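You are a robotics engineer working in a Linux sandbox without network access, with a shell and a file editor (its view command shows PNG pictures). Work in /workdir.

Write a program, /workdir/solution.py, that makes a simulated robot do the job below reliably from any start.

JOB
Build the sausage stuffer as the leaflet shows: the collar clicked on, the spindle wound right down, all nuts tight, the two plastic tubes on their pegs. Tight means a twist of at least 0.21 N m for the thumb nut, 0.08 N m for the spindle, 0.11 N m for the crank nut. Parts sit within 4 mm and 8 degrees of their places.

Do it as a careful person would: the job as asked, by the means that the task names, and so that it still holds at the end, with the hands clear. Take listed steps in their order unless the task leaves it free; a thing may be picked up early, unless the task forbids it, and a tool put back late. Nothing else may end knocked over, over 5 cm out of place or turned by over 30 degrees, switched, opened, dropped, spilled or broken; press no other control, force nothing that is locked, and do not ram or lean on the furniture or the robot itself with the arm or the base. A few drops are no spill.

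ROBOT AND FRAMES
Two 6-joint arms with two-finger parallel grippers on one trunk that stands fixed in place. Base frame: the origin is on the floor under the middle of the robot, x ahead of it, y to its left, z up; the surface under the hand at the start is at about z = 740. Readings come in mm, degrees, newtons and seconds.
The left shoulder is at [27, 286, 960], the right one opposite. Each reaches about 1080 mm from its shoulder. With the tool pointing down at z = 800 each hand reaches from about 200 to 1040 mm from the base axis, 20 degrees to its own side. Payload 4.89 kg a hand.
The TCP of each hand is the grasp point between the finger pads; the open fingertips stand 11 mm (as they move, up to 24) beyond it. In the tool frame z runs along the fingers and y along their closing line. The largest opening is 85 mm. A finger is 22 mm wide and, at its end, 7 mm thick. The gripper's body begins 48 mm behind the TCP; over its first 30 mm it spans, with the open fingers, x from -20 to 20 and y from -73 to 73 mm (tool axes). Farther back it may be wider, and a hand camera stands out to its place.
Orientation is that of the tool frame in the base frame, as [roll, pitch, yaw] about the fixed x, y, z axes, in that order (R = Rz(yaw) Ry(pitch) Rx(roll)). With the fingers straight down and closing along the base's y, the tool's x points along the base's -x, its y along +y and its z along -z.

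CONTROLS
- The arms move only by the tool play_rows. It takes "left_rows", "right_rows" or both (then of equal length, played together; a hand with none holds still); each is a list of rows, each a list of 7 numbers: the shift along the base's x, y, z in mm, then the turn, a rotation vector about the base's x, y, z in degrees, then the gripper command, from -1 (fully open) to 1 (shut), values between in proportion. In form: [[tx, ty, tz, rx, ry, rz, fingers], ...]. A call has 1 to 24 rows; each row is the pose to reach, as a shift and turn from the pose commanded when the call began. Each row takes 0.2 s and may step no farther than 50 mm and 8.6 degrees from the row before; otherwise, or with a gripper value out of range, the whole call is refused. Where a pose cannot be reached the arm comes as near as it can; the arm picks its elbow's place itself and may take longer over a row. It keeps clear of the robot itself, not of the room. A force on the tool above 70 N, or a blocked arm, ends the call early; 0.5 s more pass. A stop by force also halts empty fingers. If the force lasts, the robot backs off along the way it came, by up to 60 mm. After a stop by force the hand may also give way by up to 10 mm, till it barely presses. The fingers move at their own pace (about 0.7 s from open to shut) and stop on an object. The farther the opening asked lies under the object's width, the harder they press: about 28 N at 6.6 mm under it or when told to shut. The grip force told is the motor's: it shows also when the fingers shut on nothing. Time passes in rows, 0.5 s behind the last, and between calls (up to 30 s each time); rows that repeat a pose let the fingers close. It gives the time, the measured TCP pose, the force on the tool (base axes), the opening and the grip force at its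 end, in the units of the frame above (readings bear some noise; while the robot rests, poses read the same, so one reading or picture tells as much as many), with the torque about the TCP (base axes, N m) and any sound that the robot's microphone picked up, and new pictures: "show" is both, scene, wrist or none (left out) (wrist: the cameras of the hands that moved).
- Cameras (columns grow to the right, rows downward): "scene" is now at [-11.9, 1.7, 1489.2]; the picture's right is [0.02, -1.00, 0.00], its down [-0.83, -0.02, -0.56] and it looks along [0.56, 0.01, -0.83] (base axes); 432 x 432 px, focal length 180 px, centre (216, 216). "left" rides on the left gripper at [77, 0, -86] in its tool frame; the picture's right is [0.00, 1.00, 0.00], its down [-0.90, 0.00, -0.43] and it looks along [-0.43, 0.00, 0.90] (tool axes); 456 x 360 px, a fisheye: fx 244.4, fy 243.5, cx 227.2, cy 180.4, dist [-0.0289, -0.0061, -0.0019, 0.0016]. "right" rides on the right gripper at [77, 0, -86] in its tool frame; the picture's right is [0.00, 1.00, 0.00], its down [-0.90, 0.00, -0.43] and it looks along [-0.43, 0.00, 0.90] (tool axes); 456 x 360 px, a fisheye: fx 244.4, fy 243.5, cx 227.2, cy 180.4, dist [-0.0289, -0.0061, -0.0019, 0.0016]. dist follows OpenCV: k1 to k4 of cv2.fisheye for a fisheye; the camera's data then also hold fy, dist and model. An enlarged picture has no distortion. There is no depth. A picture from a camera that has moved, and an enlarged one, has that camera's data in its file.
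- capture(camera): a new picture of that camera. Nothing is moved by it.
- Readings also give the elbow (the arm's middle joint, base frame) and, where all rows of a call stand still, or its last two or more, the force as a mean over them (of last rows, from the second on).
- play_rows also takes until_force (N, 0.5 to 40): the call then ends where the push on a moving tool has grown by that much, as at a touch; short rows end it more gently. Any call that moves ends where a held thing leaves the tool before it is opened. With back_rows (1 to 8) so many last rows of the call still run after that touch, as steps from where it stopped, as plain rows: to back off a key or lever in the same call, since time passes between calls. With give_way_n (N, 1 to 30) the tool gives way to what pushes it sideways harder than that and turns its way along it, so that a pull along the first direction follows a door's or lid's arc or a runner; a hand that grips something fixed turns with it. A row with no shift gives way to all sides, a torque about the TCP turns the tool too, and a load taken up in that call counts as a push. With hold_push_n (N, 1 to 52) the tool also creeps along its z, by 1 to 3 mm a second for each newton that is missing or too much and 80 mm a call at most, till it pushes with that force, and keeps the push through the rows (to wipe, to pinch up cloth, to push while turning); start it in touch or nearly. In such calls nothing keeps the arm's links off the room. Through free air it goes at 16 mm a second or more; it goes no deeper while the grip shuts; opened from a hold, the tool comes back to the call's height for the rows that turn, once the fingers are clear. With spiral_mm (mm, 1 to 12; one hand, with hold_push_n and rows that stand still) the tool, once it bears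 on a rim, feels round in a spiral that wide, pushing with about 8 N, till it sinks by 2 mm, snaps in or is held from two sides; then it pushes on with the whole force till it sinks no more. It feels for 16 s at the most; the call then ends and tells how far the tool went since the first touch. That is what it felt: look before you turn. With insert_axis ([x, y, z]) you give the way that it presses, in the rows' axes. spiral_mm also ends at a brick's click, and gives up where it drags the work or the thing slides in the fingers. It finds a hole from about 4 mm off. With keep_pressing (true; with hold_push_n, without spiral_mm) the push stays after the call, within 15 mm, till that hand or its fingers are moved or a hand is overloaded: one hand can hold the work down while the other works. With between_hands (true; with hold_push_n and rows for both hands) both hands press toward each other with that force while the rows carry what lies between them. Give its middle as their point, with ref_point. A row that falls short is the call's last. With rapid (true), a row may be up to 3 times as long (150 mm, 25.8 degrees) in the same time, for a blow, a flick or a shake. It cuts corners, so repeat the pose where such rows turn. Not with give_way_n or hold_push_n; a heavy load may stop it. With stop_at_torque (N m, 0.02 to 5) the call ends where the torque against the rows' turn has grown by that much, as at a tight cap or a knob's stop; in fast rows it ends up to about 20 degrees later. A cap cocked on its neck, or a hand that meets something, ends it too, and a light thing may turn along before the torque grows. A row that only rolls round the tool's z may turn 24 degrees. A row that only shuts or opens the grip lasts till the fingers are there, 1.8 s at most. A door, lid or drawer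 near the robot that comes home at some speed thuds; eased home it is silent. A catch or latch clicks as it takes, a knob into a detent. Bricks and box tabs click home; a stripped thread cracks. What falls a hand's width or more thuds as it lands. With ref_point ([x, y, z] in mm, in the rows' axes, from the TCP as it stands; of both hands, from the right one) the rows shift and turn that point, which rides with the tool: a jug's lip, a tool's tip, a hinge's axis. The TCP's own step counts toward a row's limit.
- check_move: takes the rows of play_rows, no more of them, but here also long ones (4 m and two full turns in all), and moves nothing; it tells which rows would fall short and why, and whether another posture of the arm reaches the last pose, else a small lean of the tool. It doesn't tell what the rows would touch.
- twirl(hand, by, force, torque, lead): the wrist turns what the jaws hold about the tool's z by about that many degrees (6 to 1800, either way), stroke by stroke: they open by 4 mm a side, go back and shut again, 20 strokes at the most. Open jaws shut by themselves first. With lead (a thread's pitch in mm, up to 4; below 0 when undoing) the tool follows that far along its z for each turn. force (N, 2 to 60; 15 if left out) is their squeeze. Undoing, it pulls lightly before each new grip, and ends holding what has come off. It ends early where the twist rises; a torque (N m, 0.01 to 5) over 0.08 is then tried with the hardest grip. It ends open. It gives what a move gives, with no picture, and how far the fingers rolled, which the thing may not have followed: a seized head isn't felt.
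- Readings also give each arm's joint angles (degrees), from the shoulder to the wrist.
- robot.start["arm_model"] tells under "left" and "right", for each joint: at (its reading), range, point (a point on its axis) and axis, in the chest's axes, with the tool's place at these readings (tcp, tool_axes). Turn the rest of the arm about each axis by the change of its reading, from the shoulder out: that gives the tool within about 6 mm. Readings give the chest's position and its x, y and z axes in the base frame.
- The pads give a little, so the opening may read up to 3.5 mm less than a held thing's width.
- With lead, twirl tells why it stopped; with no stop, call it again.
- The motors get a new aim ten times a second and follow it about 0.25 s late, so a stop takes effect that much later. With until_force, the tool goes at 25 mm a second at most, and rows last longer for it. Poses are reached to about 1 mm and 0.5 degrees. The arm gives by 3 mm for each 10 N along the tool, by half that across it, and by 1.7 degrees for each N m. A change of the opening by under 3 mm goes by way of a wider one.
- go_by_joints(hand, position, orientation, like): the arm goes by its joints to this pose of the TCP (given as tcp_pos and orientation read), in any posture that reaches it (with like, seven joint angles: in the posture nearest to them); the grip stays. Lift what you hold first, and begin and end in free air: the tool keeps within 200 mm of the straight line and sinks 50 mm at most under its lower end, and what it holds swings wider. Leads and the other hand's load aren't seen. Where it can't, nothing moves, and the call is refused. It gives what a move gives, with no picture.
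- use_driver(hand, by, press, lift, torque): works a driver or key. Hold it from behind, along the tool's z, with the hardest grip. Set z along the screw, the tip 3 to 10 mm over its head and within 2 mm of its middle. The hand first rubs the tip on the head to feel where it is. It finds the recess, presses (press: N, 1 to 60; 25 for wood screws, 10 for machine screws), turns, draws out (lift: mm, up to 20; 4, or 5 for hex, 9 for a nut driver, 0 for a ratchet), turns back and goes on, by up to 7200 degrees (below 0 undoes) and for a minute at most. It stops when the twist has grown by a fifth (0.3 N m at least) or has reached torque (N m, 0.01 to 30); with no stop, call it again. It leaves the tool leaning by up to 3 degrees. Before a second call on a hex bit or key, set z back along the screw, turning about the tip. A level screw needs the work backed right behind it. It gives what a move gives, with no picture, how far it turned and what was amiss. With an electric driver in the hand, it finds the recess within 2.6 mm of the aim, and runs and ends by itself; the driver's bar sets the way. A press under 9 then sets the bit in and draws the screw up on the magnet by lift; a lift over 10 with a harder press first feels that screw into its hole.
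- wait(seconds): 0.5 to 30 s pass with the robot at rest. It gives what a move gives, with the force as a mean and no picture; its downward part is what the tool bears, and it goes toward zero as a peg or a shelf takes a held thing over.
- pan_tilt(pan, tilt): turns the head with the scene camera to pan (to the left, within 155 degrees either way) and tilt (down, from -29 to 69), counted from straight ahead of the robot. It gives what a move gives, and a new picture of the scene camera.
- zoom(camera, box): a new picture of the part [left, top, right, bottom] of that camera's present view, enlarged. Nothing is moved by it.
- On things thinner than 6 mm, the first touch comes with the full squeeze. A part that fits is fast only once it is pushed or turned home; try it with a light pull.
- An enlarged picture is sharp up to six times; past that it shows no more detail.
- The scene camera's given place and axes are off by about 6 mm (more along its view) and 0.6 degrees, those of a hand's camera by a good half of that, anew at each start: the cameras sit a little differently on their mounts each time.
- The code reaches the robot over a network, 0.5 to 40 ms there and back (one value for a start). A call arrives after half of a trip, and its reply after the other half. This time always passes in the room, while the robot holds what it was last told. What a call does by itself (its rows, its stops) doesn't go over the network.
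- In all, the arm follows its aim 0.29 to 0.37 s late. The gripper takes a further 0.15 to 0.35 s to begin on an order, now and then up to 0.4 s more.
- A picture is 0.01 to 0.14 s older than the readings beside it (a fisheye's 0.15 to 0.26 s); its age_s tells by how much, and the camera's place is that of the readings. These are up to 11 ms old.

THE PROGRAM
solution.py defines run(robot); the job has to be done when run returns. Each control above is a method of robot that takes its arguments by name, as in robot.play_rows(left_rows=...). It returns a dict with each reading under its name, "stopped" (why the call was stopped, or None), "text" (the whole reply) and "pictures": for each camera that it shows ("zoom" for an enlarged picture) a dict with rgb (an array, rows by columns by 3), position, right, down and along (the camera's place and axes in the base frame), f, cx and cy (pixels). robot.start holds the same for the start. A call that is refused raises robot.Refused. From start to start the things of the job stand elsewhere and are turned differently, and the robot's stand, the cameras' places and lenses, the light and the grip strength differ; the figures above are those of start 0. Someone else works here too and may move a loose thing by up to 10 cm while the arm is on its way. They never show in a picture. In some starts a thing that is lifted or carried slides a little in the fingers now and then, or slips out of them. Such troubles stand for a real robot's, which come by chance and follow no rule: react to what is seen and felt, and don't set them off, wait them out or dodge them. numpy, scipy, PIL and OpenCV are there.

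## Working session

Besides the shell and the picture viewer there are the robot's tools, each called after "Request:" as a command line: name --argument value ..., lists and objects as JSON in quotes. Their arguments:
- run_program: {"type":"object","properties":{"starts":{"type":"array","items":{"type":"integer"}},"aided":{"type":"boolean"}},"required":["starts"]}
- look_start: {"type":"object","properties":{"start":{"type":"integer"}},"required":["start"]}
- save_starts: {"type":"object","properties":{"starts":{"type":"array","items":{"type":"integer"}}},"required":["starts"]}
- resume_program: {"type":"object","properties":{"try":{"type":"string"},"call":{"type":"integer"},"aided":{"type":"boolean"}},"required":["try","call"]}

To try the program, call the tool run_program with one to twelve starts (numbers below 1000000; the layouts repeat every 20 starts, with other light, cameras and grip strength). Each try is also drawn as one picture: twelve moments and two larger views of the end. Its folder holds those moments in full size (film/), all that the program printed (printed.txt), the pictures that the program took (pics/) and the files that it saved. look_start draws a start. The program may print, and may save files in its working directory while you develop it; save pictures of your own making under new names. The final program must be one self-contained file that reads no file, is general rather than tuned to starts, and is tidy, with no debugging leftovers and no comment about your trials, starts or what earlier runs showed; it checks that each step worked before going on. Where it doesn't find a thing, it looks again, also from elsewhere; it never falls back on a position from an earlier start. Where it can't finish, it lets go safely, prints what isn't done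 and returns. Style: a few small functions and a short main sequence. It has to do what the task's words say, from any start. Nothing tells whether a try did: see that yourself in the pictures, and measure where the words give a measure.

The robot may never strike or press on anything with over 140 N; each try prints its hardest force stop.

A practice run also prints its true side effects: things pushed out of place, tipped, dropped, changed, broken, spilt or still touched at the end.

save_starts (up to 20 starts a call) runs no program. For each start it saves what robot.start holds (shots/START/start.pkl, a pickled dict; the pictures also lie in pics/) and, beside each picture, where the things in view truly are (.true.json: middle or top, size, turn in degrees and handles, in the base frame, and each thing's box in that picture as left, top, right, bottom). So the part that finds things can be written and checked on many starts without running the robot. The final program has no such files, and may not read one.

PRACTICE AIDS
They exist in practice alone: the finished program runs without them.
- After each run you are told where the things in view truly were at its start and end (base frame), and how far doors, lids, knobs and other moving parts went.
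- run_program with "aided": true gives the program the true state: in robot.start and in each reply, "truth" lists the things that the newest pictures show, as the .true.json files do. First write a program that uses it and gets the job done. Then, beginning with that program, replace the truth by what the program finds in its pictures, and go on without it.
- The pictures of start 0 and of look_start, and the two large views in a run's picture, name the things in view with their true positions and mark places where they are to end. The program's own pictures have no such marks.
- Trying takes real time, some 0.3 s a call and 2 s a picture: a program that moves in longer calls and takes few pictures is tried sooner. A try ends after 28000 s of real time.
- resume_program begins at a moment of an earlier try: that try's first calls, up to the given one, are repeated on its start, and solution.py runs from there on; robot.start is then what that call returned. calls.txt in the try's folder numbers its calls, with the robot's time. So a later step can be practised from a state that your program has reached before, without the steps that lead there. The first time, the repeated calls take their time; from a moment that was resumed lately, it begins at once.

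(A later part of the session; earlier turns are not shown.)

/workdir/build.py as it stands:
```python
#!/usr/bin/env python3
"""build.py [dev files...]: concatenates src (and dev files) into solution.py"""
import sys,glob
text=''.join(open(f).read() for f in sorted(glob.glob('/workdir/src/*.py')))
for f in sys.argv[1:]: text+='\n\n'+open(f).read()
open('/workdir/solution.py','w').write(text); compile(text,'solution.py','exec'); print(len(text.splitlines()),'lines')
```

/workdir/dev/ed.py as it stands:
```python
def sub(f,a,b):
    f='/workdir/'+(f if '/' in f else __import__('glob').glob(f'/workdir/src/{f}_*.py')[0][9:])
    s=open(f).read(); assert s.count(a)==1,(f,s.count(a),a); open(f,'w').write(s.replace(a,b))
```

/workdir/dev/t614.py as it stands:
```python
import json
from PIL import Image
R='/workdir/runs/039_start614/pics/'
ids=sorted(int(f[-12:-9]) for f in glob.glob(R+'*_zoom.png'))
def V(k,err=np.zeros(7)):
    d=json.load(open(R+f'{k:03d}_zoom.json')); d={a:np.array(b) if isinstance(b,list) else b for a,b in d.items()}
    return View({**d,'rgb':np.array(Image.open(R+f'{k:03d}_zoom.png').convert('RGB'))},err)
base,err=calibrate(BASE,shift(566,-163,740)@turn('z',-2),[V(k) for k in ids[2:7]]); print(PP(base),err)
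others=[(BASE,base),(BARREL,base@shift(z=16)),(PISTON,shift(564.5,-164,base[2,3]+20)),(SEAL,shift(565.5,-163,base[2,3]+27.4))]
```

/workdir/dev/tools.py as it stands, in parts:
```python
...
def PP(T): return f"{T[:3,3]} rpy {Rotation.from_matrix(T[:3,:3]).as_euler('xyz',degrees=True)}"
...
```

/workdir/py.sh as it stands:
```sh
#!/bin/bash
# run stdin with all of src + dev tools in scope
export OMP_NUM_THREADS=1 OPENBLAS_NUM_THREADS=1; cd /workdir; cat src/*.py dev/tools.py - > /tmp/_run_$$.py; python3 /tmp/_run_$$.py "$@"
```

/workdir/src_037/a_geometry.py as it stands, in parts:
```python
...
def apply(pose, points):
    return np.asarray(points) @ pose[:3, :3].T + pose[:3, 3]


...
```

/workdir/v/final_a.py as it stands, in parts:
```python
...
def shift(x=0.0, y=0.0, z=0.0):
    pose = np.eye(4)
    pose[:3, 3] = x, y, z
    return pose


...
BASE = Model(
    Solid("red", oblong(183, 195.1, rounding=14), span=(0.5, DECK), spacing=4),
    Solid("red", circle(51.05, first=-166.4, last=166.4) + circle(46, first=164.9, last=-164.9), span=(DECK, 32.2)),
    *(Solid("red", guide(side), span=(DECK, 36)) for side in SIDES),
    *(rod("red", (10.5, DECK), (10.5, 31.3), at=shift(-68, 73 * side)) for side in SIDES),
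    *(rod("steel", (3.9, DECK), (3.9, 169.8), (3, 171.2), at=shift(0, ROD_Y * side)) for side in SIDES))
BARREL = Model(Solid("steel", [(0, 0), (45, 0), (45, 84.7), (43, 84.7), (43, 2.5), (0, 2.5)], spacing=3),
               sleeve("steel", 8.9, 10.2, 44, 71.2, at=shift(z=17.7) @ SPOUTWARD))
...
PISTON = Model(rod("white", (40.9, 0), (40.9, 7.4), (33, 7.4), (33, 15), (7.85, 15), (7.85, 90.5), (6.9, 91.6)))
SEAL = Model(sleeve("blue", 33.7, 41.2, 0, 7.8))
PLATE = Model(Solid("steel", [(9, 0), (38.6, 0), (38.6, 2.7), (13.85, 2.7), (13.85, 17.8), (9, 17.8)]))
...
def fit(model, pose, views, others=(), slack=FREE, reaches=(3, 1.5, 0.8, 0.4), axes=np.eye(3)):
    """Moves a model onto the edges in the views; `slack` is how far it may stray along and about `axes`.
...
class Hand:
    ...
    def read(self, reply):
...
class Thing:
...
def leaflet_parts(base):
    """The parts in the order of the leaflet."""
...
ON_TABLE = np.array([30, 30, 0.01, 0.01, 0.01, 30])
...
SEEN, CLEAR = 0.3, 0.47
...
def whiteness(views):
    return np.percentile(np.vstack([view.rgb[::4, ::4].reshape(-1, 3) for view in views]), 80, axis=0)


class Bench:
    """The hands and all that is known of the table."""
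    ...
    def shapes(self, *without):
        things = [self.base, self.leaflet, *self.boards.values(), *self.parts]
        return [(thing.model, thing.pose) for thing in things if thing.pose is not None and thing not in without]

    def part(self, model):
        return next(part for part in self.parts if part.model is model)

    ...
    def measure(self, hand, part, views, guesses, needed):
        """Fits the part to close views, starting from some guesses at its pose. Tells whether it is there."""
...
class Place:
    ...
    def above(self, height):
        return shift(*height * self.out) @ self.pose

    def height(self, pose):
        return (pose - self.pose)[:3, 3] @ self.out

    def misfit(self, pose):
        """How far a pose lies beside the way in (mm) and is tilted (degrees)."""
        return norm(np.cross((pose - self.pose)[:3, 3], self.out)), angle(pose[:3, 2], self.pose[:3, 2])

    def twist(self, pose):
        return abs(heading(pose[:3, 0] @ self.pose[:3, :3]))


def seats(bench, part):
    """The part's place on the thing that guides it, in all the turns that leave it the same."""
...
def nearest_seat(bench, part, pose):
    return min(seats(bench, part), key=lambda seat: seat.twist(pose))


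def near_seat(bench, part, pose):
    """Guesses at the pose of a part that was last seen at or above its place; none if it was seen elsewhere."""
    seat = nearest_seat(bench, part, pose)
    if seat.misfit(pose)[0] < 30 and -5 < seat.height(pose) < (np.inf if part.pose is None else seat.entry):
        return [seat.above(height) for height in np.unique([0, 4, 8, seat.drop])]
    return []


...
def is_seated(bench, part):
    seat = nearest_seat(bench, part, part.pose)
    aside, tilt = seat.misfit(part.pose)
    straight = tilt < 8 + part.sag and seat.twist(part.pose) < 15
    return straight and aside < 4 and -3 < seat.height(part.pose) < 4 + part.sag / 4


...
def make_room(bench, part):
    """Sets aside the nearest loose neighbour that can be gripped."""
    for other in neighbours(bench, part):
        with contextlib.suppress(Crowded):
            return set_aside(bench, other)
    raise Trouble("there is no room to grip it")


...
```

```bash
cd /workdir; cat src/f_things.py | head -150
```

```text
# ---------------------------------------------------------------- the parts, their grips and their places

ROUND = range(0, 360, 15)
UPRIGHT = np.eye(4)
BOTH = (0, 180)


@dataclasses.dataclass(eq=False)
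class Grip:
    """The tool's pose on a part, the opening that it comes with and the part's width there."""
    pose: np.ndarray
    opening: float
    width: float
    cost: float
    firm: bool      # whether it will do for putting the part in
    grope: float    # how much farther a shallow grip goes, unless the fingertips meet the ground

    @property
    def holding(self):
        return max(self.width - 9, 0)

    @property
    def parting(self):
        return min(self.width + 7, 85)


def grips(width, point, depths, leans=(0,), spins=(0,), flips=(0,), cost=0.0, firm=True, about=UPRIGHT, aside=0.0):
    """Grips whose fingertips reach so deep beyond a point of the part, leaned about the line on which they close."""
    axes = [about @ turn("z", spin) @ shift(*point) @ turn("y", lean) @ turn("z", flip) @ DOWN
            for lean in leans for spin in spins for flip in flips]
    return [Grip(pose @ shift(aside, 0, depth - fingertip(width)), min(width + gap, 85), width,
                 cost + more + 1.5 * rank, firm, np.clip(5 - depth, 0, 4))
            for rank, depth in enumerate(depths) for pose in axes for gap, more in ((14, 0), (7, 1.5))]


def leaned(width, point, most=105, cost=6.0, firm=False, **options):
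    """Second-best grips, down to one with a corner of the pads, for a part that has fallen or is hard to get at."""
    holds = ((0, 5), (7, 4), (-7, 4), (9, 2), (-9, 2), (10.5, -0.5), (-10.5, -0.5))
    return [grip for aside, depth in holds for grip in
            grips(width, point, [depth], range(-most, most + 1, 15), cost=cost + 5 - depth, firm=firm, aside=aside,
                  **options)]


def tipped(*degrees, axis="y"):
    return [turn(axis, degree) for degree in degrees]


def spun(rest, angles=ROUND):
    return [turn("z", a) @ rest for a in angles]


def either_way_up(height):
    return [UPRIGHT, shift(z=2 * height) @ DOWN]


@dataclasses.dataclass(eq=False)
class Thing:
    name: str
    model: Model
    pose: np.ndarray = None


@dataclasses.dataclass(eq=False)
class Part(Thing):
    side: int = 1                   # the board on which to look first, and the hand that puts it in
    home: np.ndarray = None         # its holder on that board
    rests: list = (UPRIGHT,)        # the ways in which it may lie, the best first
    topples: list = ()              # ways in which it can be let go to fall upright
    turns: tuple = ROUND            # turns about its z that leave it the same
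    guises: list = ()               # changes of its pose that only a detail tells apart
    detail: Model = None
    grips: list = ()
    host: Thing = None              # the thing that guides it
    seat: np.ndarray = None         # its place, from the host's axis and the table; it goes in along its -z
    entry: float = 0.0              # how far from its place it first meets the others
    drop: float = 0.0               # how far above its place the fingers let it go, or its thread begins
    pitch: float = 0.0
    torque: float = 0.0
    sag: float = 0.0                # how much more it may tilt until its nut presses it flat
    in_hand: np.ndarray = None
    last_seen: np.ndarray = None
    lain: tuple = ()                # the spots where it has been put down for a while
    tries: int = 0                  # how often it has been offered to its place since it was gripped
    doubted: bool = False           # whether the fingers have just failed to find it where it was seen
    fast: bool = False              # whether it has clicked or become tight
    placed: bool = False


def leaflet_parts(base):
    """The parts in the order of the leaflet."""
    def plastic_tube(name, model, width, side):
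        return Part(name, model, side=-1, rests=tipped(0, -98), host=base, seat=shift(-68, 73 * side, DECK),
                    entry=15.5, grips=grips(width, (0, 0, 84.7), [26]) + leaned(width, (0, 0, 54), firm=True))

    barrel = Part("barrel", BARREL, rests=tipped(0, 90), turns=(0,), host=base, seat=shift(z=DECK), entry=16.5,
                  guises=[guise for way in either_way_up(42.35) for guise in spun(way, range(0, 360, 4))],
                  detail=Model(BARREL.solids[1]),
                  grips=grips(3.5, (0, 44, 84.7), [28], spins=ROUND, flips=BOTH)
                  + grips(4.5, (0, 44, 84.7), [12], (-45, -25, 25, 45), ROUND, BOTH, cost=8, firm=False))
    fork = Part("fork", FORK, home=shift(21, -85.7, 8), rests=tipped(90, 0), turns=BOTH, host=base,
                seat=shift(-57.65, 0, DECK), entry=20, detail=FORK,
                guises=[shift(z=28.8) @ turn("x", a) @ shift(z=-28.8) for a in range(0, 360, 90)],
                grips=grips(58.8, (0, 0, 57.6), [12]) + leaned(58.8, (0, 0, 44), 135, firm=True)
                + [grip for a, width in ((90, 57.6), (180, 58.8), (270, 57.6)) for grip in
                   leaned(width, (0, 0, 22), 90, cost=9, about=shift(z=28.8) @ turn("x", a))])
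    piston = Part("piston", PISTON, home=shift(112.7, 74.4, 8), rests=tipped(0, -111), host=barrel,
                  seat=shift(z=20), entry=81, grips=grips(15.7, (0, 0, 91.6), [26]) + leaned(15.7, (0, 0, 58)))
    bridge = Part("bridge", BRIDGE, side=-1, rests=tipped(0, 90, 180), turns=BOTH, host=base, seat=shift(z=141.2),
                  topples=tipped(40, -40) + tipped(60, -60, axis="x"), entry=30,
                  guises=either_way_up(5.85), detail=Model(BRIDGE.solids[1]),
                  grips=[grip for y in range(-60, 61, 20) for grip in
                         grips(29.8, (y, 0, 11.7), (9.5, 7, 5), spins=[90], cost=abs(y) / 15)]
                  + grips(26.8, (0, 0, 18.8), [6], spins=range(0, 180, 30), cost=6)
                  + leaned(29.8, (65, 0, 5.85), 180, spins=(90, 270), cost=9)
                  + grips(11.7, (0, 0, 0), [4], flips=BOTH, cost=9, firm=False, about=shift(0, 30, 5.85) @ ACROSS))
    spindle = Part("spindle", SPINDLE, side=-1, rests=tipped(0, -83), host=bridge, seat=shift(z=113.6),
                   entry=46.6, drop=46.6, pitch=12, torque=0.2, guises=spun(UPRIGHT, range(0, 90, 2)), detail=SQUARE,
                   grips=grips(29.3, (0, 0, 75), [12]) + leaned(29.3, (0, 0, 68), 135))
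    return [
        barrel,
        Part("steel tube", STEEL_TUBE, home=shift(-47.5, -106, 26) @ SPOUTWARD, rests=tipped(-95, 0),
             host=barrel, seat=shift(-49.5, 0, 34.4) @ SPOUTWARD, entry=22,
             grips=grips(20, (0, 0, 50), [6.5], [90], flips=BOTH) + leaned(20, (0, 0, 55), 120, flips=BOTH)),
        fork,
        piston,
        Part("seal", SEAL, host=barrel, seat=shift(z=27.4), entry=73.5, drop=72,
             grips=grips(8.5, (0, 37.4, 7.8), [5], flips=BOTH) + leaned(8.5, (0, 37.4, 4), 30, flips=BOTH)),
        Part("seal plate", PLATE, rests=tipped(0, 180), topples=tipped(45, 60, 70), host=piston, seat=shift(z=37),
             entry=74.5, drop=18.5, guises=either_way_up(1.35), detail=Model(rod("steel", (13.85, 2.7), (13.85, 17.8))),
             grips=grips(27.7, (0, 0, 17.8), [9]) + leaned(27.7, (0, 0, 14), 30)
             + leaned(77.2, (0, 0, 1.35), 180, cost=9)),
        Part("collar", COLLAR, rests=tipped(0, -90), topples=tipped(30), host=piston, seat=shift(z=55), entry=56.5,
             drop=5, grips=grips(26.6, (0, 0, 13.6), (8, 6, 4)) + leaned(26.6, (0, 0, 6.8), 180)),
        *(Part("spacer", SPACER, side=-1, home=shift(125.3, 76.7 + 27.5 * side, 8), rests=tipped(-90, 0),
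               host=base, seat=shift(0, ROD_Y * side, DECK), entry=155.3,
               grips=grips(15.8, (0, 0, 124.7), [28]) + leaned(15.8, (0, 0, 85), firm=True)
               + leaned(15.8, (0, 0, 62), cost=8, firm=True)) for side in SIDES),
        bridge,
        *(Part("washer", WASHER, side=-1, home=shift(-19.5, 76.7 + 27.5 * side, 16), host=base,
               seat=shift(0, ROD_Y * side, 153), entry=18.5, drop=3.5, sag=6,
               grips=grips(21, (0, 0, 2.9), [4.9]) + grips(21, (0, 0, 2.9), [1.4], cost=5)
               + leaned(21, (0, 0, 1.5), 60, cost=8)) for side in SIDES),
        *(Part("thumb nut", THUMB_NUT, side=-1, rests=tipped(0, -35, -90, 180), host=base,
               seat=shift(0, ROD_Y * side, 155.9), entry=15.5, drop=7, pitch=1, torque=0.32,
               guises=either_way_up(9.65), detail=Model(rod("brass", (7.6, 0), (7.6, 4.7), spacing=1)),
               grips=grips(29.4, (0, 0, 14.6), (9, 7)) + leaned(29.4, (0, 0, 9.6), 180)) for side in SIDES),
        spindle,
        Part("crank", CRANK, side=-1, rests=tipped(0, 90, -90, axis="x") + tipped(-154), turns=(0,), host=spindle,
```

```bash
cd /workdir; nproc; for d in runs/039_* runs/038_* runs/037_*; do echo "$d $(stat -c '%w' $d | cut -c12-19) $(stat -c '%y' $d/printed.txt | cut -c12-19) $(wc -l < $d/calls.txt)"; done 2>/dev/null | grep -v png; ls runs | sed 's/_start.*//' | sort | uniq -c | tail -15
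```

```text
2
runs/039_start600 13:30:14 13:45:36 850
runs/039_start602 13:29:34 13:53:38 854
runs/039_start604 13:30:14 14:28:49 861
runs/039_start607 13:29:34 13:51:38 749
runs/039_start608 13:30:54 13:30:55 740
runs/039_start611 13:30:55 13:30:56 810
runs/039_start612 13:30:15 13:37:47 788
runs/039_start614 13:30:15 13:52:23 461
runs/039_start615 13:29:33 13:29:34 731
runs/039_start618 13:29:34 14:32:45 838
runs/038_start1 13:02:24 13:24:11 608
runs/037_start1 12:04:33 12:32:30 554
runs/037_start10 12:03:48 12:16:00 199
runs/037_start12 12:04:58 12:45:46 837
runs/037_start15 12:03:55 12:38:28 670
runs/037_start16 12:05:00 12:28:45 459
runs/037_start3 12:03:49 12:26:15 394
runs/037_start5 12:03:49 12:23:01 269
runs/037_start6 12:04:26 12:37:09 673
runs/037_start7 12:04:28 12:29:26 484
runs/037_start9 12:04:23 12:18:02 222
     10 025
     10 026
     10 027
     10 028
      1 029
     10 030
      1 031
     10 032
     10 033
      1 034
     10 035
      1 036
     10 037
      1 038
     10 039
```

```bash
cd /workdir; grep -n "zoom\|twirl" runs/039_start614/calls.txt | awk 'NR>=100 && NR<=112' | cut -c1-200; head -5 runs/039_start614/calls.txt | cut -c1-200; wc -l runs/039_start614/calls.txt; sed -n '225,275p' runs/039_start614/calls.txt | cut -c1-220
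```

```text
1 0.3 s check_move
2 5.2 s play_rows
3 5.2 s check_move
4 7.5 s play_rows
5 7.5 s capture
461 runs/039_start614/calls.txt
225 392.4 s play_rows
226 392.4 s zoom
227 392.5 s zoom
228 399.1 s play_rows
229 399.9 s play_rows
230 400.8 s play_rows
231 402.8 s play_rows
232 414.1 s play_rows
233 415.6 s play_rows
234 416.9 s play_rows
235 416.9 s check_move
236 422.2 s play_rows
237 422.2 s zoom
238 422.3 s check_move
239 427.4 s play_rows
240 427.4 s zoom
241 429.2 s check_move
242 434.6 s play_rows
243 435.9 s play_rows
244 440.1 s play_rows
245 441.2 s play_rows
246 441.3 s check_move
247 446.8 s play_rows
248 447.6 s play_rows
249 447.6 s zoom
250 447.7 s check_move
251 452.8 s play_rows
252 452.8 s zoom
253 455.0 s check_move
254 460.4 s play_rows
255 461.7 s play_rows
256 465.9 s play_rows
257 467.0 s play_rows
258 467.1 s check_move
259 472.6 s play_rows
260 473.8 s play_rows
261 473.8 s zoom
262 474.0 s check_move
263 479.0 s play_rows
264 479.0 s zoom
265 480.4 s check_move
266 485.9 s play_rows
267 487.1 s play_rows
268 490.2 s play_rows
269 491.3 s play_rows
270 491.4 s check_move
271 496.9 s play_rows
272 498.1 s play_rows
273 498.1 s zoom
274 498.2 s check_move
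275 503.3 s play_rows
```

```bash
cd /workdir; python3 - <<'EOF'
import sys; sys.path.insert(0,'dev')
from ed import sub
sub('i','''    straight = tilt < 8 + part.sag and seat.twist(part.pose) < 15
    return straight and aside < 4 and -3 < seat.height(part.pose) < 4 + part.sag / 4
''','''    straight = tilt < 8 + part.sag and seat.twist(part.pose) < 15
    play = 4 * (part.host.model is PISTON)      # the piston may have shifted in the barrel since it was measured
    return straight and aside < 4 + play and -3 < seat.height(part.pose) < 4 + part.sag / 4
''')
sub('i','''        except Crowded:
            make_room(bench, wanted)
''','''        except Crowded:
            wanted.tries += bool(wanted.tries)
            make_room(bench, wanted)
''')
sub('f','''# how often it has been offered to its place since it was gripped''','''# the tries to get it into its place since it was last gripped''')
EOF
awk 'length>120' src/*.py; python3 build.py; diff solution.py v/final_a.py; python3 -c "import ast;ast.parse(open('solution.py').read())"; cp solution.py v/final_b.py
./py.sh <<'EOF'
exec(open('/workdir/dev/t614.py').read())
import types
B=Thing('base',BASE,base); parts=leaflet_parts(B)
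bench=types.SimpleNamespace(base=B,table=base[2,3])
plate=[p for p in parts if p.model is PLATE][0]
piston=plate.host
piston.pose=shift(*base[:2,3],base[2,3]+20)
v=V(257,err)
p,s=fit(PISTON,piston.pose,[v],[o for o in others if o[0] is not PISTON],ON_TABLE*(1,1,1,1,1,0.01)); print('piston single view',PP(p),s)
piston.pose=p
ks=[k for k in ids if k>=270][:6]
for a,b in zip(ks[::2],ks[1::2]):
    views=[V(a,err),V(b,err)]
    oth=[o for o in others if o[0] is not PISTON]+[(PISTON,p)]
    fs=[fit(PLATE,seats(bench,plate)[0].above(h),views,oth) for h in (0,4,8,18.5)]
    pose,_=max(fs,key=lambda f:f[1])
    pose,s=max([fit(PLATE,pose@shift(z=z),views,oth,reaches=(1.5,.8,.4)) for z in (0,-3,3)],key=lambda f:f[1])
    plate.pose=pose; seat=nearest_seat(bench,plate,pose)
    print(a,b,round(s,2),seat.misfit(pose),seat.height(pose),seat.twist(pose),is_seated(bench,plate))
EOF
```

```text
1883 lines
1013c1013
<     tries: int = 0                  # the tries to get it into its place since it was last gripped
---
>     tries: int = 0                  # how often it has been offered to its place since it was gripped
1761,1762c1761
<     play = 4 * (part.host.model is PISTON)      # the piston may have shifted in the barrel since it was measured
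<     return straight and aside < 4 + play and -3 < seat.height(part.pose) < 4 + part.sag / 4
---
>     return straight and aside < 4 and -3 < seat.height(part.pose) < 4 + part.sag / 4
1827d1825
<             wanted.tries += bool(wanted.tries)
[ 567.41 -163.86  738.51] rpy [-0.   -0.   -1.75] [ 2.6  -2.79  3.06 -0.09  0.39  0.03  0.01]
piston single view [ 567.39 -165.24  758.51] rpy [ 0. -0. -0.] 0.19523665119749073
270 273 0.35 (np.float64(2.8321512284156185), np.float64(1.1859409496111086)) 11.046844093614707 1.1228858052211987 False
283 286 0.32 (np.float64(2.5482489606725442), np.float64(0.9639320768868992)) 10.722775287824332 1.231255855604622 False
296 299 0.36 (np.float64(1.391949331162055), np.float64(7.073604806075971)) 3.6979854036288766 3.081565549068887 True
```

```bash
cd /workdir; grep -n "def clues" -A14 src/g_bench.py; grep -n "^def fit" -A45 src/c_vision.py; grep -n "^def climb" -A25 src/*.py;  grep -n "^def best_guise" -A22 src/*.py; ls runs/039_start614/pics | grep zoom.png | tail -50 | tr '\n' ' '
```

```text
86:    def clues(self, hand, views, *without):
87-        grounds = [(thing.model, thing.pose) for thing in (self.base, *self.boards.values()) if thing.pose is not None]
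88-        shapes = self.shapes(self.base, *self.boards.values(), *without) + [(Model(*BASE.solids[1:]), self.base.pose)]
89-        return [Clues(view, hand.white, grounds, shapes) for view in views]
90-
91-    def overlook(self):
92-        """Finds the base and the leaflet with the head camera."""
93-        def zoom(point, half):
94-            middle = View(self.robot.capture(camera="scene")["pictures"]["scene"]).project(point)
95-            return View(self.robot.zoom(camera="scene", box=[*(middle - half), *(middle + half)])["pictures"]["zoom"])
96-
97-        middle = np.array([600, -50, self.table])
98-        wide = zoom(middle, 125)
99-        clues = [Clues(wide, whiteness([wide]))]
100-        _, pose = best_place(BASE, spun(UPRIGHT, range(0, 360, 10)), middle, (280, 400), [self.table], clues, 8, FLAT)
105:def fit(model, pose, views, others=(), slack=FREE, reaches=(3, 1.5, 0.8, 0.4), axes=np.eye(3)):
106-    """Moves a model onto the edges in the views; `slack` is how far it may stray along and about `axes`.
107-
108-    Returns its pose and the share of its edges that were found.
109-    """
110-    start, both = pose, np.kron(np.eye(2), axes)
111-    stiffness = both @ np.diag(1 / slack ** 2) @ both.T
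112-    for reach in reaches:
113-        contours, weights = visible_contours(model, pose, views, others), []
114-        for _ in range(3 if contours else 0):
115-            matrix, pull, weights = stiffness.copy(), stiffness @ step_to(pose, start), []
116-            for view, points, tangents in contours:
117-                points = apply(pose, points)
118-                across, gap, weight = view.find_edges(points, tangents @ pose[:3, :3].T, reach)
119-                rows = lever(points, across, pose[:3, 3])
120-                matrix += rows.T * weight @ rows / reach ** 2
121-                pull += rows.T @ (weight * gap) / reach ** 2
122-                weights += weight.tolist()
123-            pose = nudged(pose, np.linalg.solve(matrix + 0.02 * np.eye(6) / reach ** 2, pull))
124-    return pose, sum(weights) / max(len(weights), 70)
125-
126-
127-def calibrate(model, pose, views, slack=LEVEL):
128-    """Fits a thing's pose together with the error of the camera that took the views. Returns both."""
129-    start, error = pose, np.zeros(7)
130-    stiffness = 10 * np.diag(1 / np.r_[slack, 3, 3, 6, 0.4, 0.4, 0.4, 0.3] ** 2)
131-    for reach in (8, 5, 3, 2, 1, 0.7, 0.5):
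132-        contours = visible_contours(model, pose, views)
133-        for _ in range(4):
134-            matrix, pull = stiffness.copy(), stiffness @ np.r_[step_to(pose, start), -error]
135-            for view, points, tangents in contours:
136-                points = apply(pose, points)
137-                across, gap, weight = view.find_edges(points, tangents @ pose[:3, :3].T, reach)
138-                local, sideways = apply(inv(view.pose), points), across @ view.pose[:3, :3]
139-                rows = np.column_stack([lever(points, across, pose[:3, 3]), -lever(local, sideways, 0),
140-                                        (local * sideways)[:, :2].sum(1) / 100])
141-                matrix += rows.T * weight @ rows / reach ** 2
142-                pull += rows.T @ (weight * gap) / reach ** 2
143-            step = np.linalg.solve(matrix, pull)
144-            pose, error = nudged(pose, step[:6]), error + step[6:]
145-            for view in views:
146-                view.correct(error)
147-    return pose, error
src/d_finding.py:155:def climb(model, pose, clues, slack=np.array([3, 3, 3, 10, 10, 10])):
src/d_finding.py-156-    """Improves a pose by trying ever smaller changes. Returns its score and the pose."""
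src/d_finding.py-157-    random = np.random.default_rng(0)
src/d_finding.py-158-    slack = slack * np.repeat([1, min(1, 25 / model.radius)], 3)
src/d_finding.py-159-    for size in (1, 1, 1, 0.7, 0.7, 0.5, 0.3, 0.2):
src/d_finding.py-160-        steps = size * slack * random.normal(size=(201, 6))
src/d_finding.py-161-        steps[100] = 0
src/d_finding.py-162-        poses = np.tile(pose, (len(steps), 1, 1))
src/d_finding.py-163-        poses[:, :3, :3] = Rotation.from_rotvec(steps[:, 3:], degrees=True).as_matrix() @ pose[:3, :3]
src/d_finding.py-164-        poses[:, :3, 3] += steps[:, :3] + (pose - poses)[:, :3, :3] @ model.middle
src/d_finding.py-165-        scores = rate(model, poses, clues)
src/d_finding.py-166-        pose = poses[scores.argmax()]
src/d_finding.py-167-    return scores.max(), pose
src/d_finding.py-168-
src/d_finding.py-169-
src/d_finding.py-170-def overturned(pose):
src/d_finding.py-171-    return pose[2, 2] < -0.6
src/d_finding.py-172-
src/d_finding.py-173-
src/d_finding.py-174-def best_guise(part, pose, views, others):
src/d_finding.py-175-    """Of the poses in which a part looks much the same, the one that lays its telling detail on the most edges."""
src/d_finding.py-176-    def evidence(guise):
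src/d_finding.py-177-        contours = visible_contours(part.detail, guise, views, [(part.model, guise), *others])
src/d_finding.py-178-        return sum((view.find_edges(apply(guise, points), tangents @ guise[:3, :3].T, 1)[2] - 0.3).sum()
src/d_finding.py-179-                   for view, points, tangents in contours)
src/d_finding.py-180-
src/d_finding.py:174:def best_guise(part, pose, views, others):
src/d_finding.py-175-    """Of the poses in which a part looks much the same, the one that lays its telling detail on the most edges."""
src/d_finding.py-176-    def evidence(guise):
src/d_finding.py-177-        contours = visible_contours(part.detail, guise, views, [(part.model, guise), *others])
src/d_finding.py-178-        return sum((view.find_edges(apply(guise, points), tangents @ guise[:3, :3].T, 1)[2] - 0.3).sum()
src/d_finding.py-179-                   for view, points, tangents in contours)
src/d_finding.py-180-
src/d_finding.py-181-    guises = [pose @ change for change in part.guises]
src/d_finding.py-182-    return max((guise for guise in guises if part.model is not BARREL or not overturned(guise)), key=evidence)
214_zoom.png 217_zoom.png 221_zoom.png 227_zoom.png 228_zoom.png 238_zoom.png 241_zoom.png 244_zoom.png 248_zoom.png 251_zoom.png 257_zoom.png 258_zoom.png 270_zoom.png 273_zoom.png 283_zoom.png 286_zoom.png 296_zoom.png 299_zoom.png 309_zoom.png 312_zoom.png 321_zoom.png 325_zoom.png 334_zoom.png 337_zoom.png 347_zoom.png 350_zoom.png 360_zoom.png 363_zoom.png 372_zoom.png 375_zoom.png 385_zoom.png 388_zoom.png 398_zoom.png 401_zoom.png 410_zoom.png 413_zoom.png 423_zoom.png 426_zoom.png 435_zoom.png 439_zoom.png 448_zoom.png 451_zoom.png 461_zoom.png 464_zoom.png 473_zoom.png 476_zoom.png 486_zoom.png 489_zoom.png 498_zoom.png 501_zoom.png 
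```

```bash
cd /workdir; cat dev/tools.py | head -60; grep -n "^PLATE" -A3 src/b_parts.py; grep -n "^PISTON" -A4 src/b_parts.py; grep -n "^SEAL" -A3 src/b_parts.py; grep -n "^SEEN\|^CLEAR\|^ON_TABLE\|^FREE" src/*.py
```

```text
import pickle,sys,time,glob
sys.path.insert(0,'/workdir/dev')
from show import grid
np.set_printoptions(precision=2,suppress=True,linewidth=170)
def overlay(view,shapes,scale=2,others=(),col=(0,255,0),crop=None):
    im=cv2.resize(view.rgb,None,fx=scale,fy=scale,interpolation=cv2.INTER_CUBIC)
    allp=[]
    for m,p in shapes:
        pts,_=visible_contour(m,p,view,[s for s in [*shapes,*others] if s[1] is not p],most=3000)
        px=(view.project(apply(p,pts))+.5)*scale-.5; allp.append(px)
        for u,v in px: cv2.circle(im,(int(round(u*8)),int(round(v*8))),6,col,-1,cv2.LINE_AA,3)
    if crop and len(np.vstack(allp)):
        a=np.vstack(allp); c=(a.min(0)+a.max(0))/2; h=int((a.max(0)-a.min(0)).max()/2*crop)+4
        im=cv2.getRectSubPix(im,(2*h,2*h),(float(c[0]),float(c[1])))
    return im
def ortho(view,T,w,h,res=4,step=10):
    """picture of the plane z=0 of frame T; x to the right, y up; grid ticks"""
    xs=np.arange(w[0],w[1],1/res); ys=np.arange(h[1],h[0],-1/res); X,Y=np.meshgrid(xs,ys)
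    px=view.project(apply(T,np.stack([X,Y,0*X],-1))).astype(np.float32)
    im=cv2.remap(view.rgb,px,None,cv2.INTER_CUBIC).copy()
    for x in range(int(np.ceil(w[0]/step))*step,int(w[1]),step):
        u=int((x-w[0])*res); cv2.putText(im,str(x),(u-8,10),0,.33,(255,255,255),1,cv2.LINE_AA)
        for y in range(int(np.ceil(h[0]/step))*step,int(h[1]),step):
            v=int((h[1]-y)*res); cv2.drawMarker(im,(u,v),(0,255,255),cv2.MARKER_CROSS,3)
            cv2.putText(im,str(y),(0,v+3),0,.33,(255,255,255),1,cv2.LINE_AA)
    return im
def PP(T): return f"{T[:3,3]} rpy {Rotation.from_matrix(T[:3,:3]).as_euler('xyz',degrees=True)}"
from scipy.spatial import cKDTree
def shapefit(build,prm,groups,reaches=(3,2,1.2,.7,.5,.4),fixed=(),cams=None,focal=False,verbose=True):
    """groups: list of dict(pose,views,slack,others). cams: {name: correction} refined if given (view.hand, view.given)"""
    prm=dict(prm); keys=[k for k in prm if k not in fixed]; p0=dict(prm)
    for g in groups: g['start']=g['pose']
    names=list(cams) if cams else []; fs={n:0. for n in names}
    n=len(keys)+6*len(groups)+7*len(names)
    for reach in reaches:
      for it in range(2):
        m=build(**prm); ms=[build(**{**prm,k:prm[k]+.1}) for k in keys]
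        H=np.zeros((n,n)); b=np.zeros(n); W=[]
        for i,k in enumerate(keys): H[i,i]+=1/2**2; b[i]+=(p0[k]-prm[k])/2**2
        for gi,g in enumerate(groups):
            o=len(keys)+6*gi; S=np.diag(1/np.array(g.get('slack',FREE),float)**2); H[o:o+6,o:o+6]+=S; b[o:o+6]+=S@step_to(g['pose'],g['start'])
            T=g['pose']
            for v in g['views']:
                pts,tan=visible_contour(m,T,v,g.get('others',()),most=3000)
                if len(pts)<8: continue
                pts=apply(T,pts); tan=tan@T[:3,:3].T
                ac,gap,w=v.find_edges(pts,tan,reach); J=np.zeros((len(pts),n)); W.append(w)
                for i,mm in enumerate(ms):
                    q,qt=mm.contour(T,v.eye)
                    _,j=cKDTree(np.hstack([q,5*qt])).query(np.hstack([pts,5*tan])); d=q[j]-pts
                    mt=unit(qt[j]+tan); d=d-mt*(d*mt).sum(1,keepdims=True)
                    J[:,i]=np.clip((d*ac).sum(1)/.1,-2,2)*(norm(d,axis=1)<.4)
                J[:,o:o+6]=lever(pts,ac,T[:3,3])
                if cams:
                    c=len(keys)+6*len(groups)+7*names.index(v.hand)
                    J[:,c:c+6]=-lever(apply(inv(v.given),pts),ac@v.given[:3,:3],cams[v.hand][:3,3])
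                    if focal: J[:,c+6]=.01*(apply(inv(v.pose),pts)[:,:2]*(ac@v.pose[:3,:3])[:,:2]).sum(1)
                H+=J.T*w@J/reach**2; b+=J.T@(w*gap)/reach**2
        st=np.linalg.solve(H+1e-2*np.eye(n),b)
        for i,k in enumerate(keys): prm[k]+=st[i]
40:PLATE = Model(Solid("steel", [(9, 0), (38.6, 0), (38.6, 2.7), (13.85, 2.7), (13.85, 17.8), (9, 17.8)]))
41-COLLAR = Model(sleeve("black", 8.55, 13.3, 0, 13.6, spacing=1.5))
42-SPACER = Model(sleeve("steel", 4.75, 7.9, 0, 124.7))
43-BRIDGE = Model(Solid("red", oblong(29.8, 175.8), circle(9), *(circle(4.6, 0, ROD_Y * side) for side in SIDES),
38:PISTON = Model(rod("white", (40.9, 0), (40.9, 7.4), (33, 7.4), (33, 15), (7.85, 15), (7.85, 90.5), (6.9, 91.6)))
39-SEAL = Model(sleeve("blue", 33.7, 41.2, 0, 7.8))
40-PLATE = Model(Solid("steel", [(9, 0), (38.6, 0), (38.6, 2.7), (13.85, 2.7), (13.85, 17.8), (9, 17.8)]))
41-COLLAR = Model(sleeve("black", 8.55, 13.3, 0, 13.6, spacing=1.5))
42-SPACER = Model(sleeve("steel", 4.75, 7.9, 0, 124.7))
39:SEAL = Model(sleeve("blue", 33.7, 41.2, 0, 7.8))
40-PLATE = Model(Solid("steel", [(9, 0), (38.6, 0), (38.6, 2.7), (13.85, 2.7), (13.85, 17.8), (9, 17.8)]))
41-COLLAR = Model(sleeve("black", 8.55, 13.3, 0, 13.6, spacing=1.5))
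42-SPACER = Model(sleeve("steel", 4.75, 7.9, 0, 124.7))
src/c_vision.py:82:FREE = np.array([30, 30, 30, 30, 30, 30.0])
src/g_bench.py:7:ON_TABLE = np.array([30, 30, 0.01, 0.01, 0.01, 30])
src/g_bench.py:10:SEEN, CLEAR = 0.3, 0.47
```

```bash
cd /workdir; cat > dev/t614b.py <<'EOF'
exec(open('/workdir/dev/t614.py').read())
import types
B=Thing('base',BASE,base); parts=leaflet_parts(B)
bench=Bench.__new__(Bench); bench.base=B; bench.parts=parts; bench.boards={}; bench.unsure=[]
for a,v in dict(table=base[2,3]).items():
    try: setattr(bench,a,v)
    except Exception as e: print(e)
plate=[p for p in parts if p.model is PLATE][0]
piston=plate.host
def setup(x,y):
    piston.pose=shift(x,y,base[2,3]+20)
    oth=[(BASE,base),(BARREL,base@shift(z=16)),(PISTON,piston.pose),(SEAL,shift(565.5,-163,base[2,3]+27.4))]
    bench.shapes=lambda *w: [o for o in oth if not any(o[0] is t.model for t in w)]
    plate.pose=seats(bench,plate)[0].pose
ks=[k for k in ids if k>=270]
pairs=[[V(a,err),V(b,err)] for a,b in zip(ks[::2],ks[1::2])]
hand=types.SimpleNamespace(white=whiteness([V(k) for k in ids[2:7]]))
def trial(x,y,n=6):
    setup(x,y); print('piston',x,y)
    for views in pairs[:n]:
        g=near_seat(bench,plate,plate.pose)+[plate.pose]; plate.pose=g[0]
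        t=time.time(); ok=bench.measure(hand,plate,views,g,SEEN); t=time.time()-t
        seat=nearest_seat(bench,plate,plate.pose)
        s=fit(PLATE,plate.pose,views,bench.shapes(plate),reaches=(.4,))[1]
        print(' ',ok,round(s,2),plate.pose[:3,3],np.round(seat.misfit(plate.pose),1),round(seat.height(plate.pose),1),is_seated(bench,plate),round(t,1))
EOF
./py.sh <<'EOF'
exec(open('/workdir/dev/t614b.py').read())
for xy in [(567.4,-165.2),(568.5,-164),(565.3,-163),(567.4,-163.9)]: trial(*xy)
EOF
```

```text
[ 567.41 -163.86  738.51] rpy [-0.   -0.   -1.75] [ 2.6  -2.79  3.06 -0.09  0.39  0.03  0.01]
piston 567.4 -165.2
  True 0.56 [ 563.65 -163.51  776.55] [4.1 0.4] 1.0 True 0.6
  True 0.65 [ 563.78 -163.65  776.08] [3.9 0.5] 0.6 True 0.5
  True 0.56 [ 563.82 -163.49  776.53] [4.  0.3] 1.0 True 0.5
  True 0.56 [ 563.71 -163.54  775.81] [4.  0.4] 0.3 True 0.5
  True 0.64 [ 563.66 -163.48  776.36] [4.1 0.5] 0.9 True 0.5
  True 0.52 [ 563.97 -163.49  775.95] [3.8 0.5] 0.4 True 0.5
piston 568.5 -164
  True 0.35 [ 566.   -162.96  780.6 ] [2.7 7.8] 5.1 False 0.6
  True 0.33 [ 565.48 -162.96  785.74] [3.2 3.2] 10.2 False 0.6
  True 0.36 [ 565.74 -163.25  786.16] [2.9 1.1] 10.6 False 0.6
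  True 0.33 [ 565.47 -163.25  784.77] [3.1 2.9] 9.3 False 0.6
  True 0.37 [ 564.86 -162.55  786.21] [3.9 3.4] 10.7 False 0.6
  True 0.39 [ 565.19 -163.26  784.81] [3.4 3.4] 9.3 False 0.6
piston 565.3 -163
  True 0.59 [ 563.66 -163.55  776.47] [1.7 0.7] 1.0 True 0.6
  True 0.68 [ 563.78 -163.65  776.09] [1.7 0.5] 0.6 True 0.6
  True 0.57 [ 563.85 -163.5   776.48] [1.5 0.2] 1.0 True 0.5
  True 0.58 [ 563.72 -163.54  775.75] [1.7 0.4] 0.2 True 0.6
  True 0.67 [ 563.66 -163.47  776.37] [1.7 0.5] 0.9 True 0.5
  True 0.54 [ 563.99 -163.52  775.94] [1.4 0.3] 0.4 True 0.5
piston 567.4 -163.9
  True 0.56 [ 563.65 -163.5   776.51] [3.8 0.4] 1.0 True 0.6
  True 0.66 [ 563.77 -163.65  776.12] [3.6 0.5] 0.6 True 0.5
  True 0.57 [ 563.82 -163.5   776.53] [3.6 0.3] 1.0 True 0.5
  True 0.56 [ 563.7  -163.54  775.79] [3.7 0.5] 0.3 True 0.5
  True 0.65 [ 563.66 -163.48  776.39] [3.8 0.5] 0.9 True 0.5
  True 0.54 [ 563.97 -163.49  775.93] [3.5 0.5] 0.4 True 0.5
```

```bash
cd /workdir; python3 - <<'EOF'
import sys; sys.path.insert(0,'dev')
from ed import sub
sub('i','''        return [seat.above(height) for height in np.unique([0, 4, 8, seat.drop])]
''','''        shifts = itertools.product((-2.5, 2.5), repeat=2) if part.host.model is PISTON else ()
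        return ([seat.above(height) for height in np.unique([0, 4, 8, seat.drop])]
                + [shift(x, y) @ seat.pose for x, y in shifts])
''')
EOF
grep -n "^def shift" -A4 src/a_geometry.py
./py.sh <<'EOF'
exec(open('/workdir/dev/t614b.py').read())
for xy in [(568.5,-164),(569.5,-165),(563.7,-158.5),(565.3,-163)]: trial(*xy,3)
print('piston re-examined')
for x,y in [(568.5,-164),(567.4,-165.2)]:
  for pl in [shift(565.5,-163,785.7),shift(563.7,-163.5,776.5)]:
    for views in pairs[:3]:
        setup(x,y); f=bench.shapes; bench.shapes=lambda *w: f(*w)+[(PLATE,pl)]
        ok=bench.measure(hand,piston,views,[piston.pose],SEEN)
        print(ok,PP(piston.pose),apply(piston.pose,(0,0,PISTON.middle[2])))
EOF
```

```text
25:def shift(x=0.0, y=0.0, z=0.0):
26-    pose = np.eye(4)
27-    pose[:3, 3] = x, y, z
28-    return pose
29-
[ 567.41 -163.86  738.51] rpy [-0.   -0.   -1.75] [ 2.6  -2.79  3.06 -0.09  0.39  0.03  0.01]
piston 568.5 -164
  True 0.55 [ 563.63 -163.5   776.57] [4.9 0.4] 1.1 True 0.9
  True 0.65 [ 563.77 -163.65  776.1 ] [4.7 0.5] 0.6 True 0.9
  True 0.57 [ 563.82 -163.49  776.55] [4.7 0.3] 1.0 True 1.0
piston 569.5 -165
  True 0.54 [ 563.65 -163.48  776.51] [6.  0.2] 1.0 True 0.8
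  True 0.64 [ 563.77 -163.65  776.11] [5.9 0.5] 0.6 True 0.7
  True 0.56 [ 563.82 -163.49  776.54] [5.9 0.3] 1.0 True 0.8
piston 563.7 -158.5
  True 0.54 [ 563.7  -163.43  776.37] [4.9 0.4] 0.9 True 0.8
  True 0.65 [ 563.79 -163.66  776.13] [5.2 0.7] 0.6 True 0.8
  True 0.52 [ 563.85 -163.51  776.63] [5.  0.4] 1.1 True 0.7
piston 565.3 -163
  True 0.59 [ 563.66 -163.55  776.47] [1.7 0.7] 1.0 True 0.7
  True 0.68 [ 563.78 -163.64  776.1 ] [1.6 0.5] 0.6 True 0.7
  True 0.58 [ 563.84 -163.5   776.49] [1.5 0.1] 1.0 True 0.7
piston re-examined
True [ 564.75 -163.01  759.29] rpy [ 0.12 -0.27  0.69] [ 564.53 -163.11  805.09]
True [ 564.54 -164.04  759.17] rpy [-0.55 -0.06  4.22] [ 564.45 -163.61  804.97]
True [ 564.56 -163.43  759.22] rpy [-0.09 -0.09  0.78] [ 564.48 -163.36  805.02]
True [ 568.59 -162.03  759.98] rpy [ 0.9  -3.01 -1.58] [ 566.16 -162.69  805.71]
True [ 564.68 -164.17  759.45] rpy [-0.65 -0.19  3.66] [ 564.49 -163.67  805.25]
True [ 564.49 -163.47  759.18] rpy [-0.11 -0.05  2.11] [ 564.44 -163.38  804.98]
True [ 564.74 -163.05  759.35] rpy [ 0.08 -0.25  0.36] [ 564.54 -163.11  805.15]
True [ 564.63 -163.51  759.28] rpy [-0.08 -0.17  0.29] [ 564.5  -163.45  805.08]
True [ 564.57 -163.42  759.2 ] rpy [-0.07 -0.1   0.16] [ 564.49 -163.36  805.  ]
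True [ 564.51 -163.25  759.46] rpy [-0.07 -0.09  2.19] [ 564.44 -163.2   805.26]
True [ 564.4  -163.89  759.2 ] rpy [-0.39  0.01  2.25] [ 564.4  -163.58  805.  ]
True [ 564.49 -163.46  759.16] rpy [-0.1  -0.06  2.25] [ 564.45 -163.38  804.96]
```

```bash
cd /workdir; awk 'length>120' src/*.py; python3 build.py; diff solution.py v/final_a.py; python3 -c "import solution; print(solution.run)"; cp solution.py v/final_b.py
```

```text
1885 lines
1013c1013
<     tries: int = 0                  # the tries to get it into its place since it was last gripped
---
>     tries: int = 0                  # how often it has been offered to its place since it was gripped
1514,1516c1514
<         shifts = itertools.product((-2.5, 2.5), repeat=2) if part.host.model is PISTON else ()
<         return ([seat.above(height) for height in np.unique([0, 4, 8, seat.drop])]
<                 + [shift(x, y) @ seat.pose for x, y in shifts])
---
>         return [seat.above(height) for height in np.unique([0, 4, 8, seat.drop])]
1763,1764c1761
<     play = 4 * (part.host.model is PISTON)      # the piston may have shifted in the barrel since it was measured
<     return straight and aside < 4 + play and -3 < seat.height(part.pose) < 4 + part.sag / 4
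---
>     return straight and aside < 4 and -3 < seat.height(part.pose) < 4 + part.sag / 4
1829d1825
<             wanted.tries += bool(wanted.tries)
<function run at 0x7f2e5187ed40>
```

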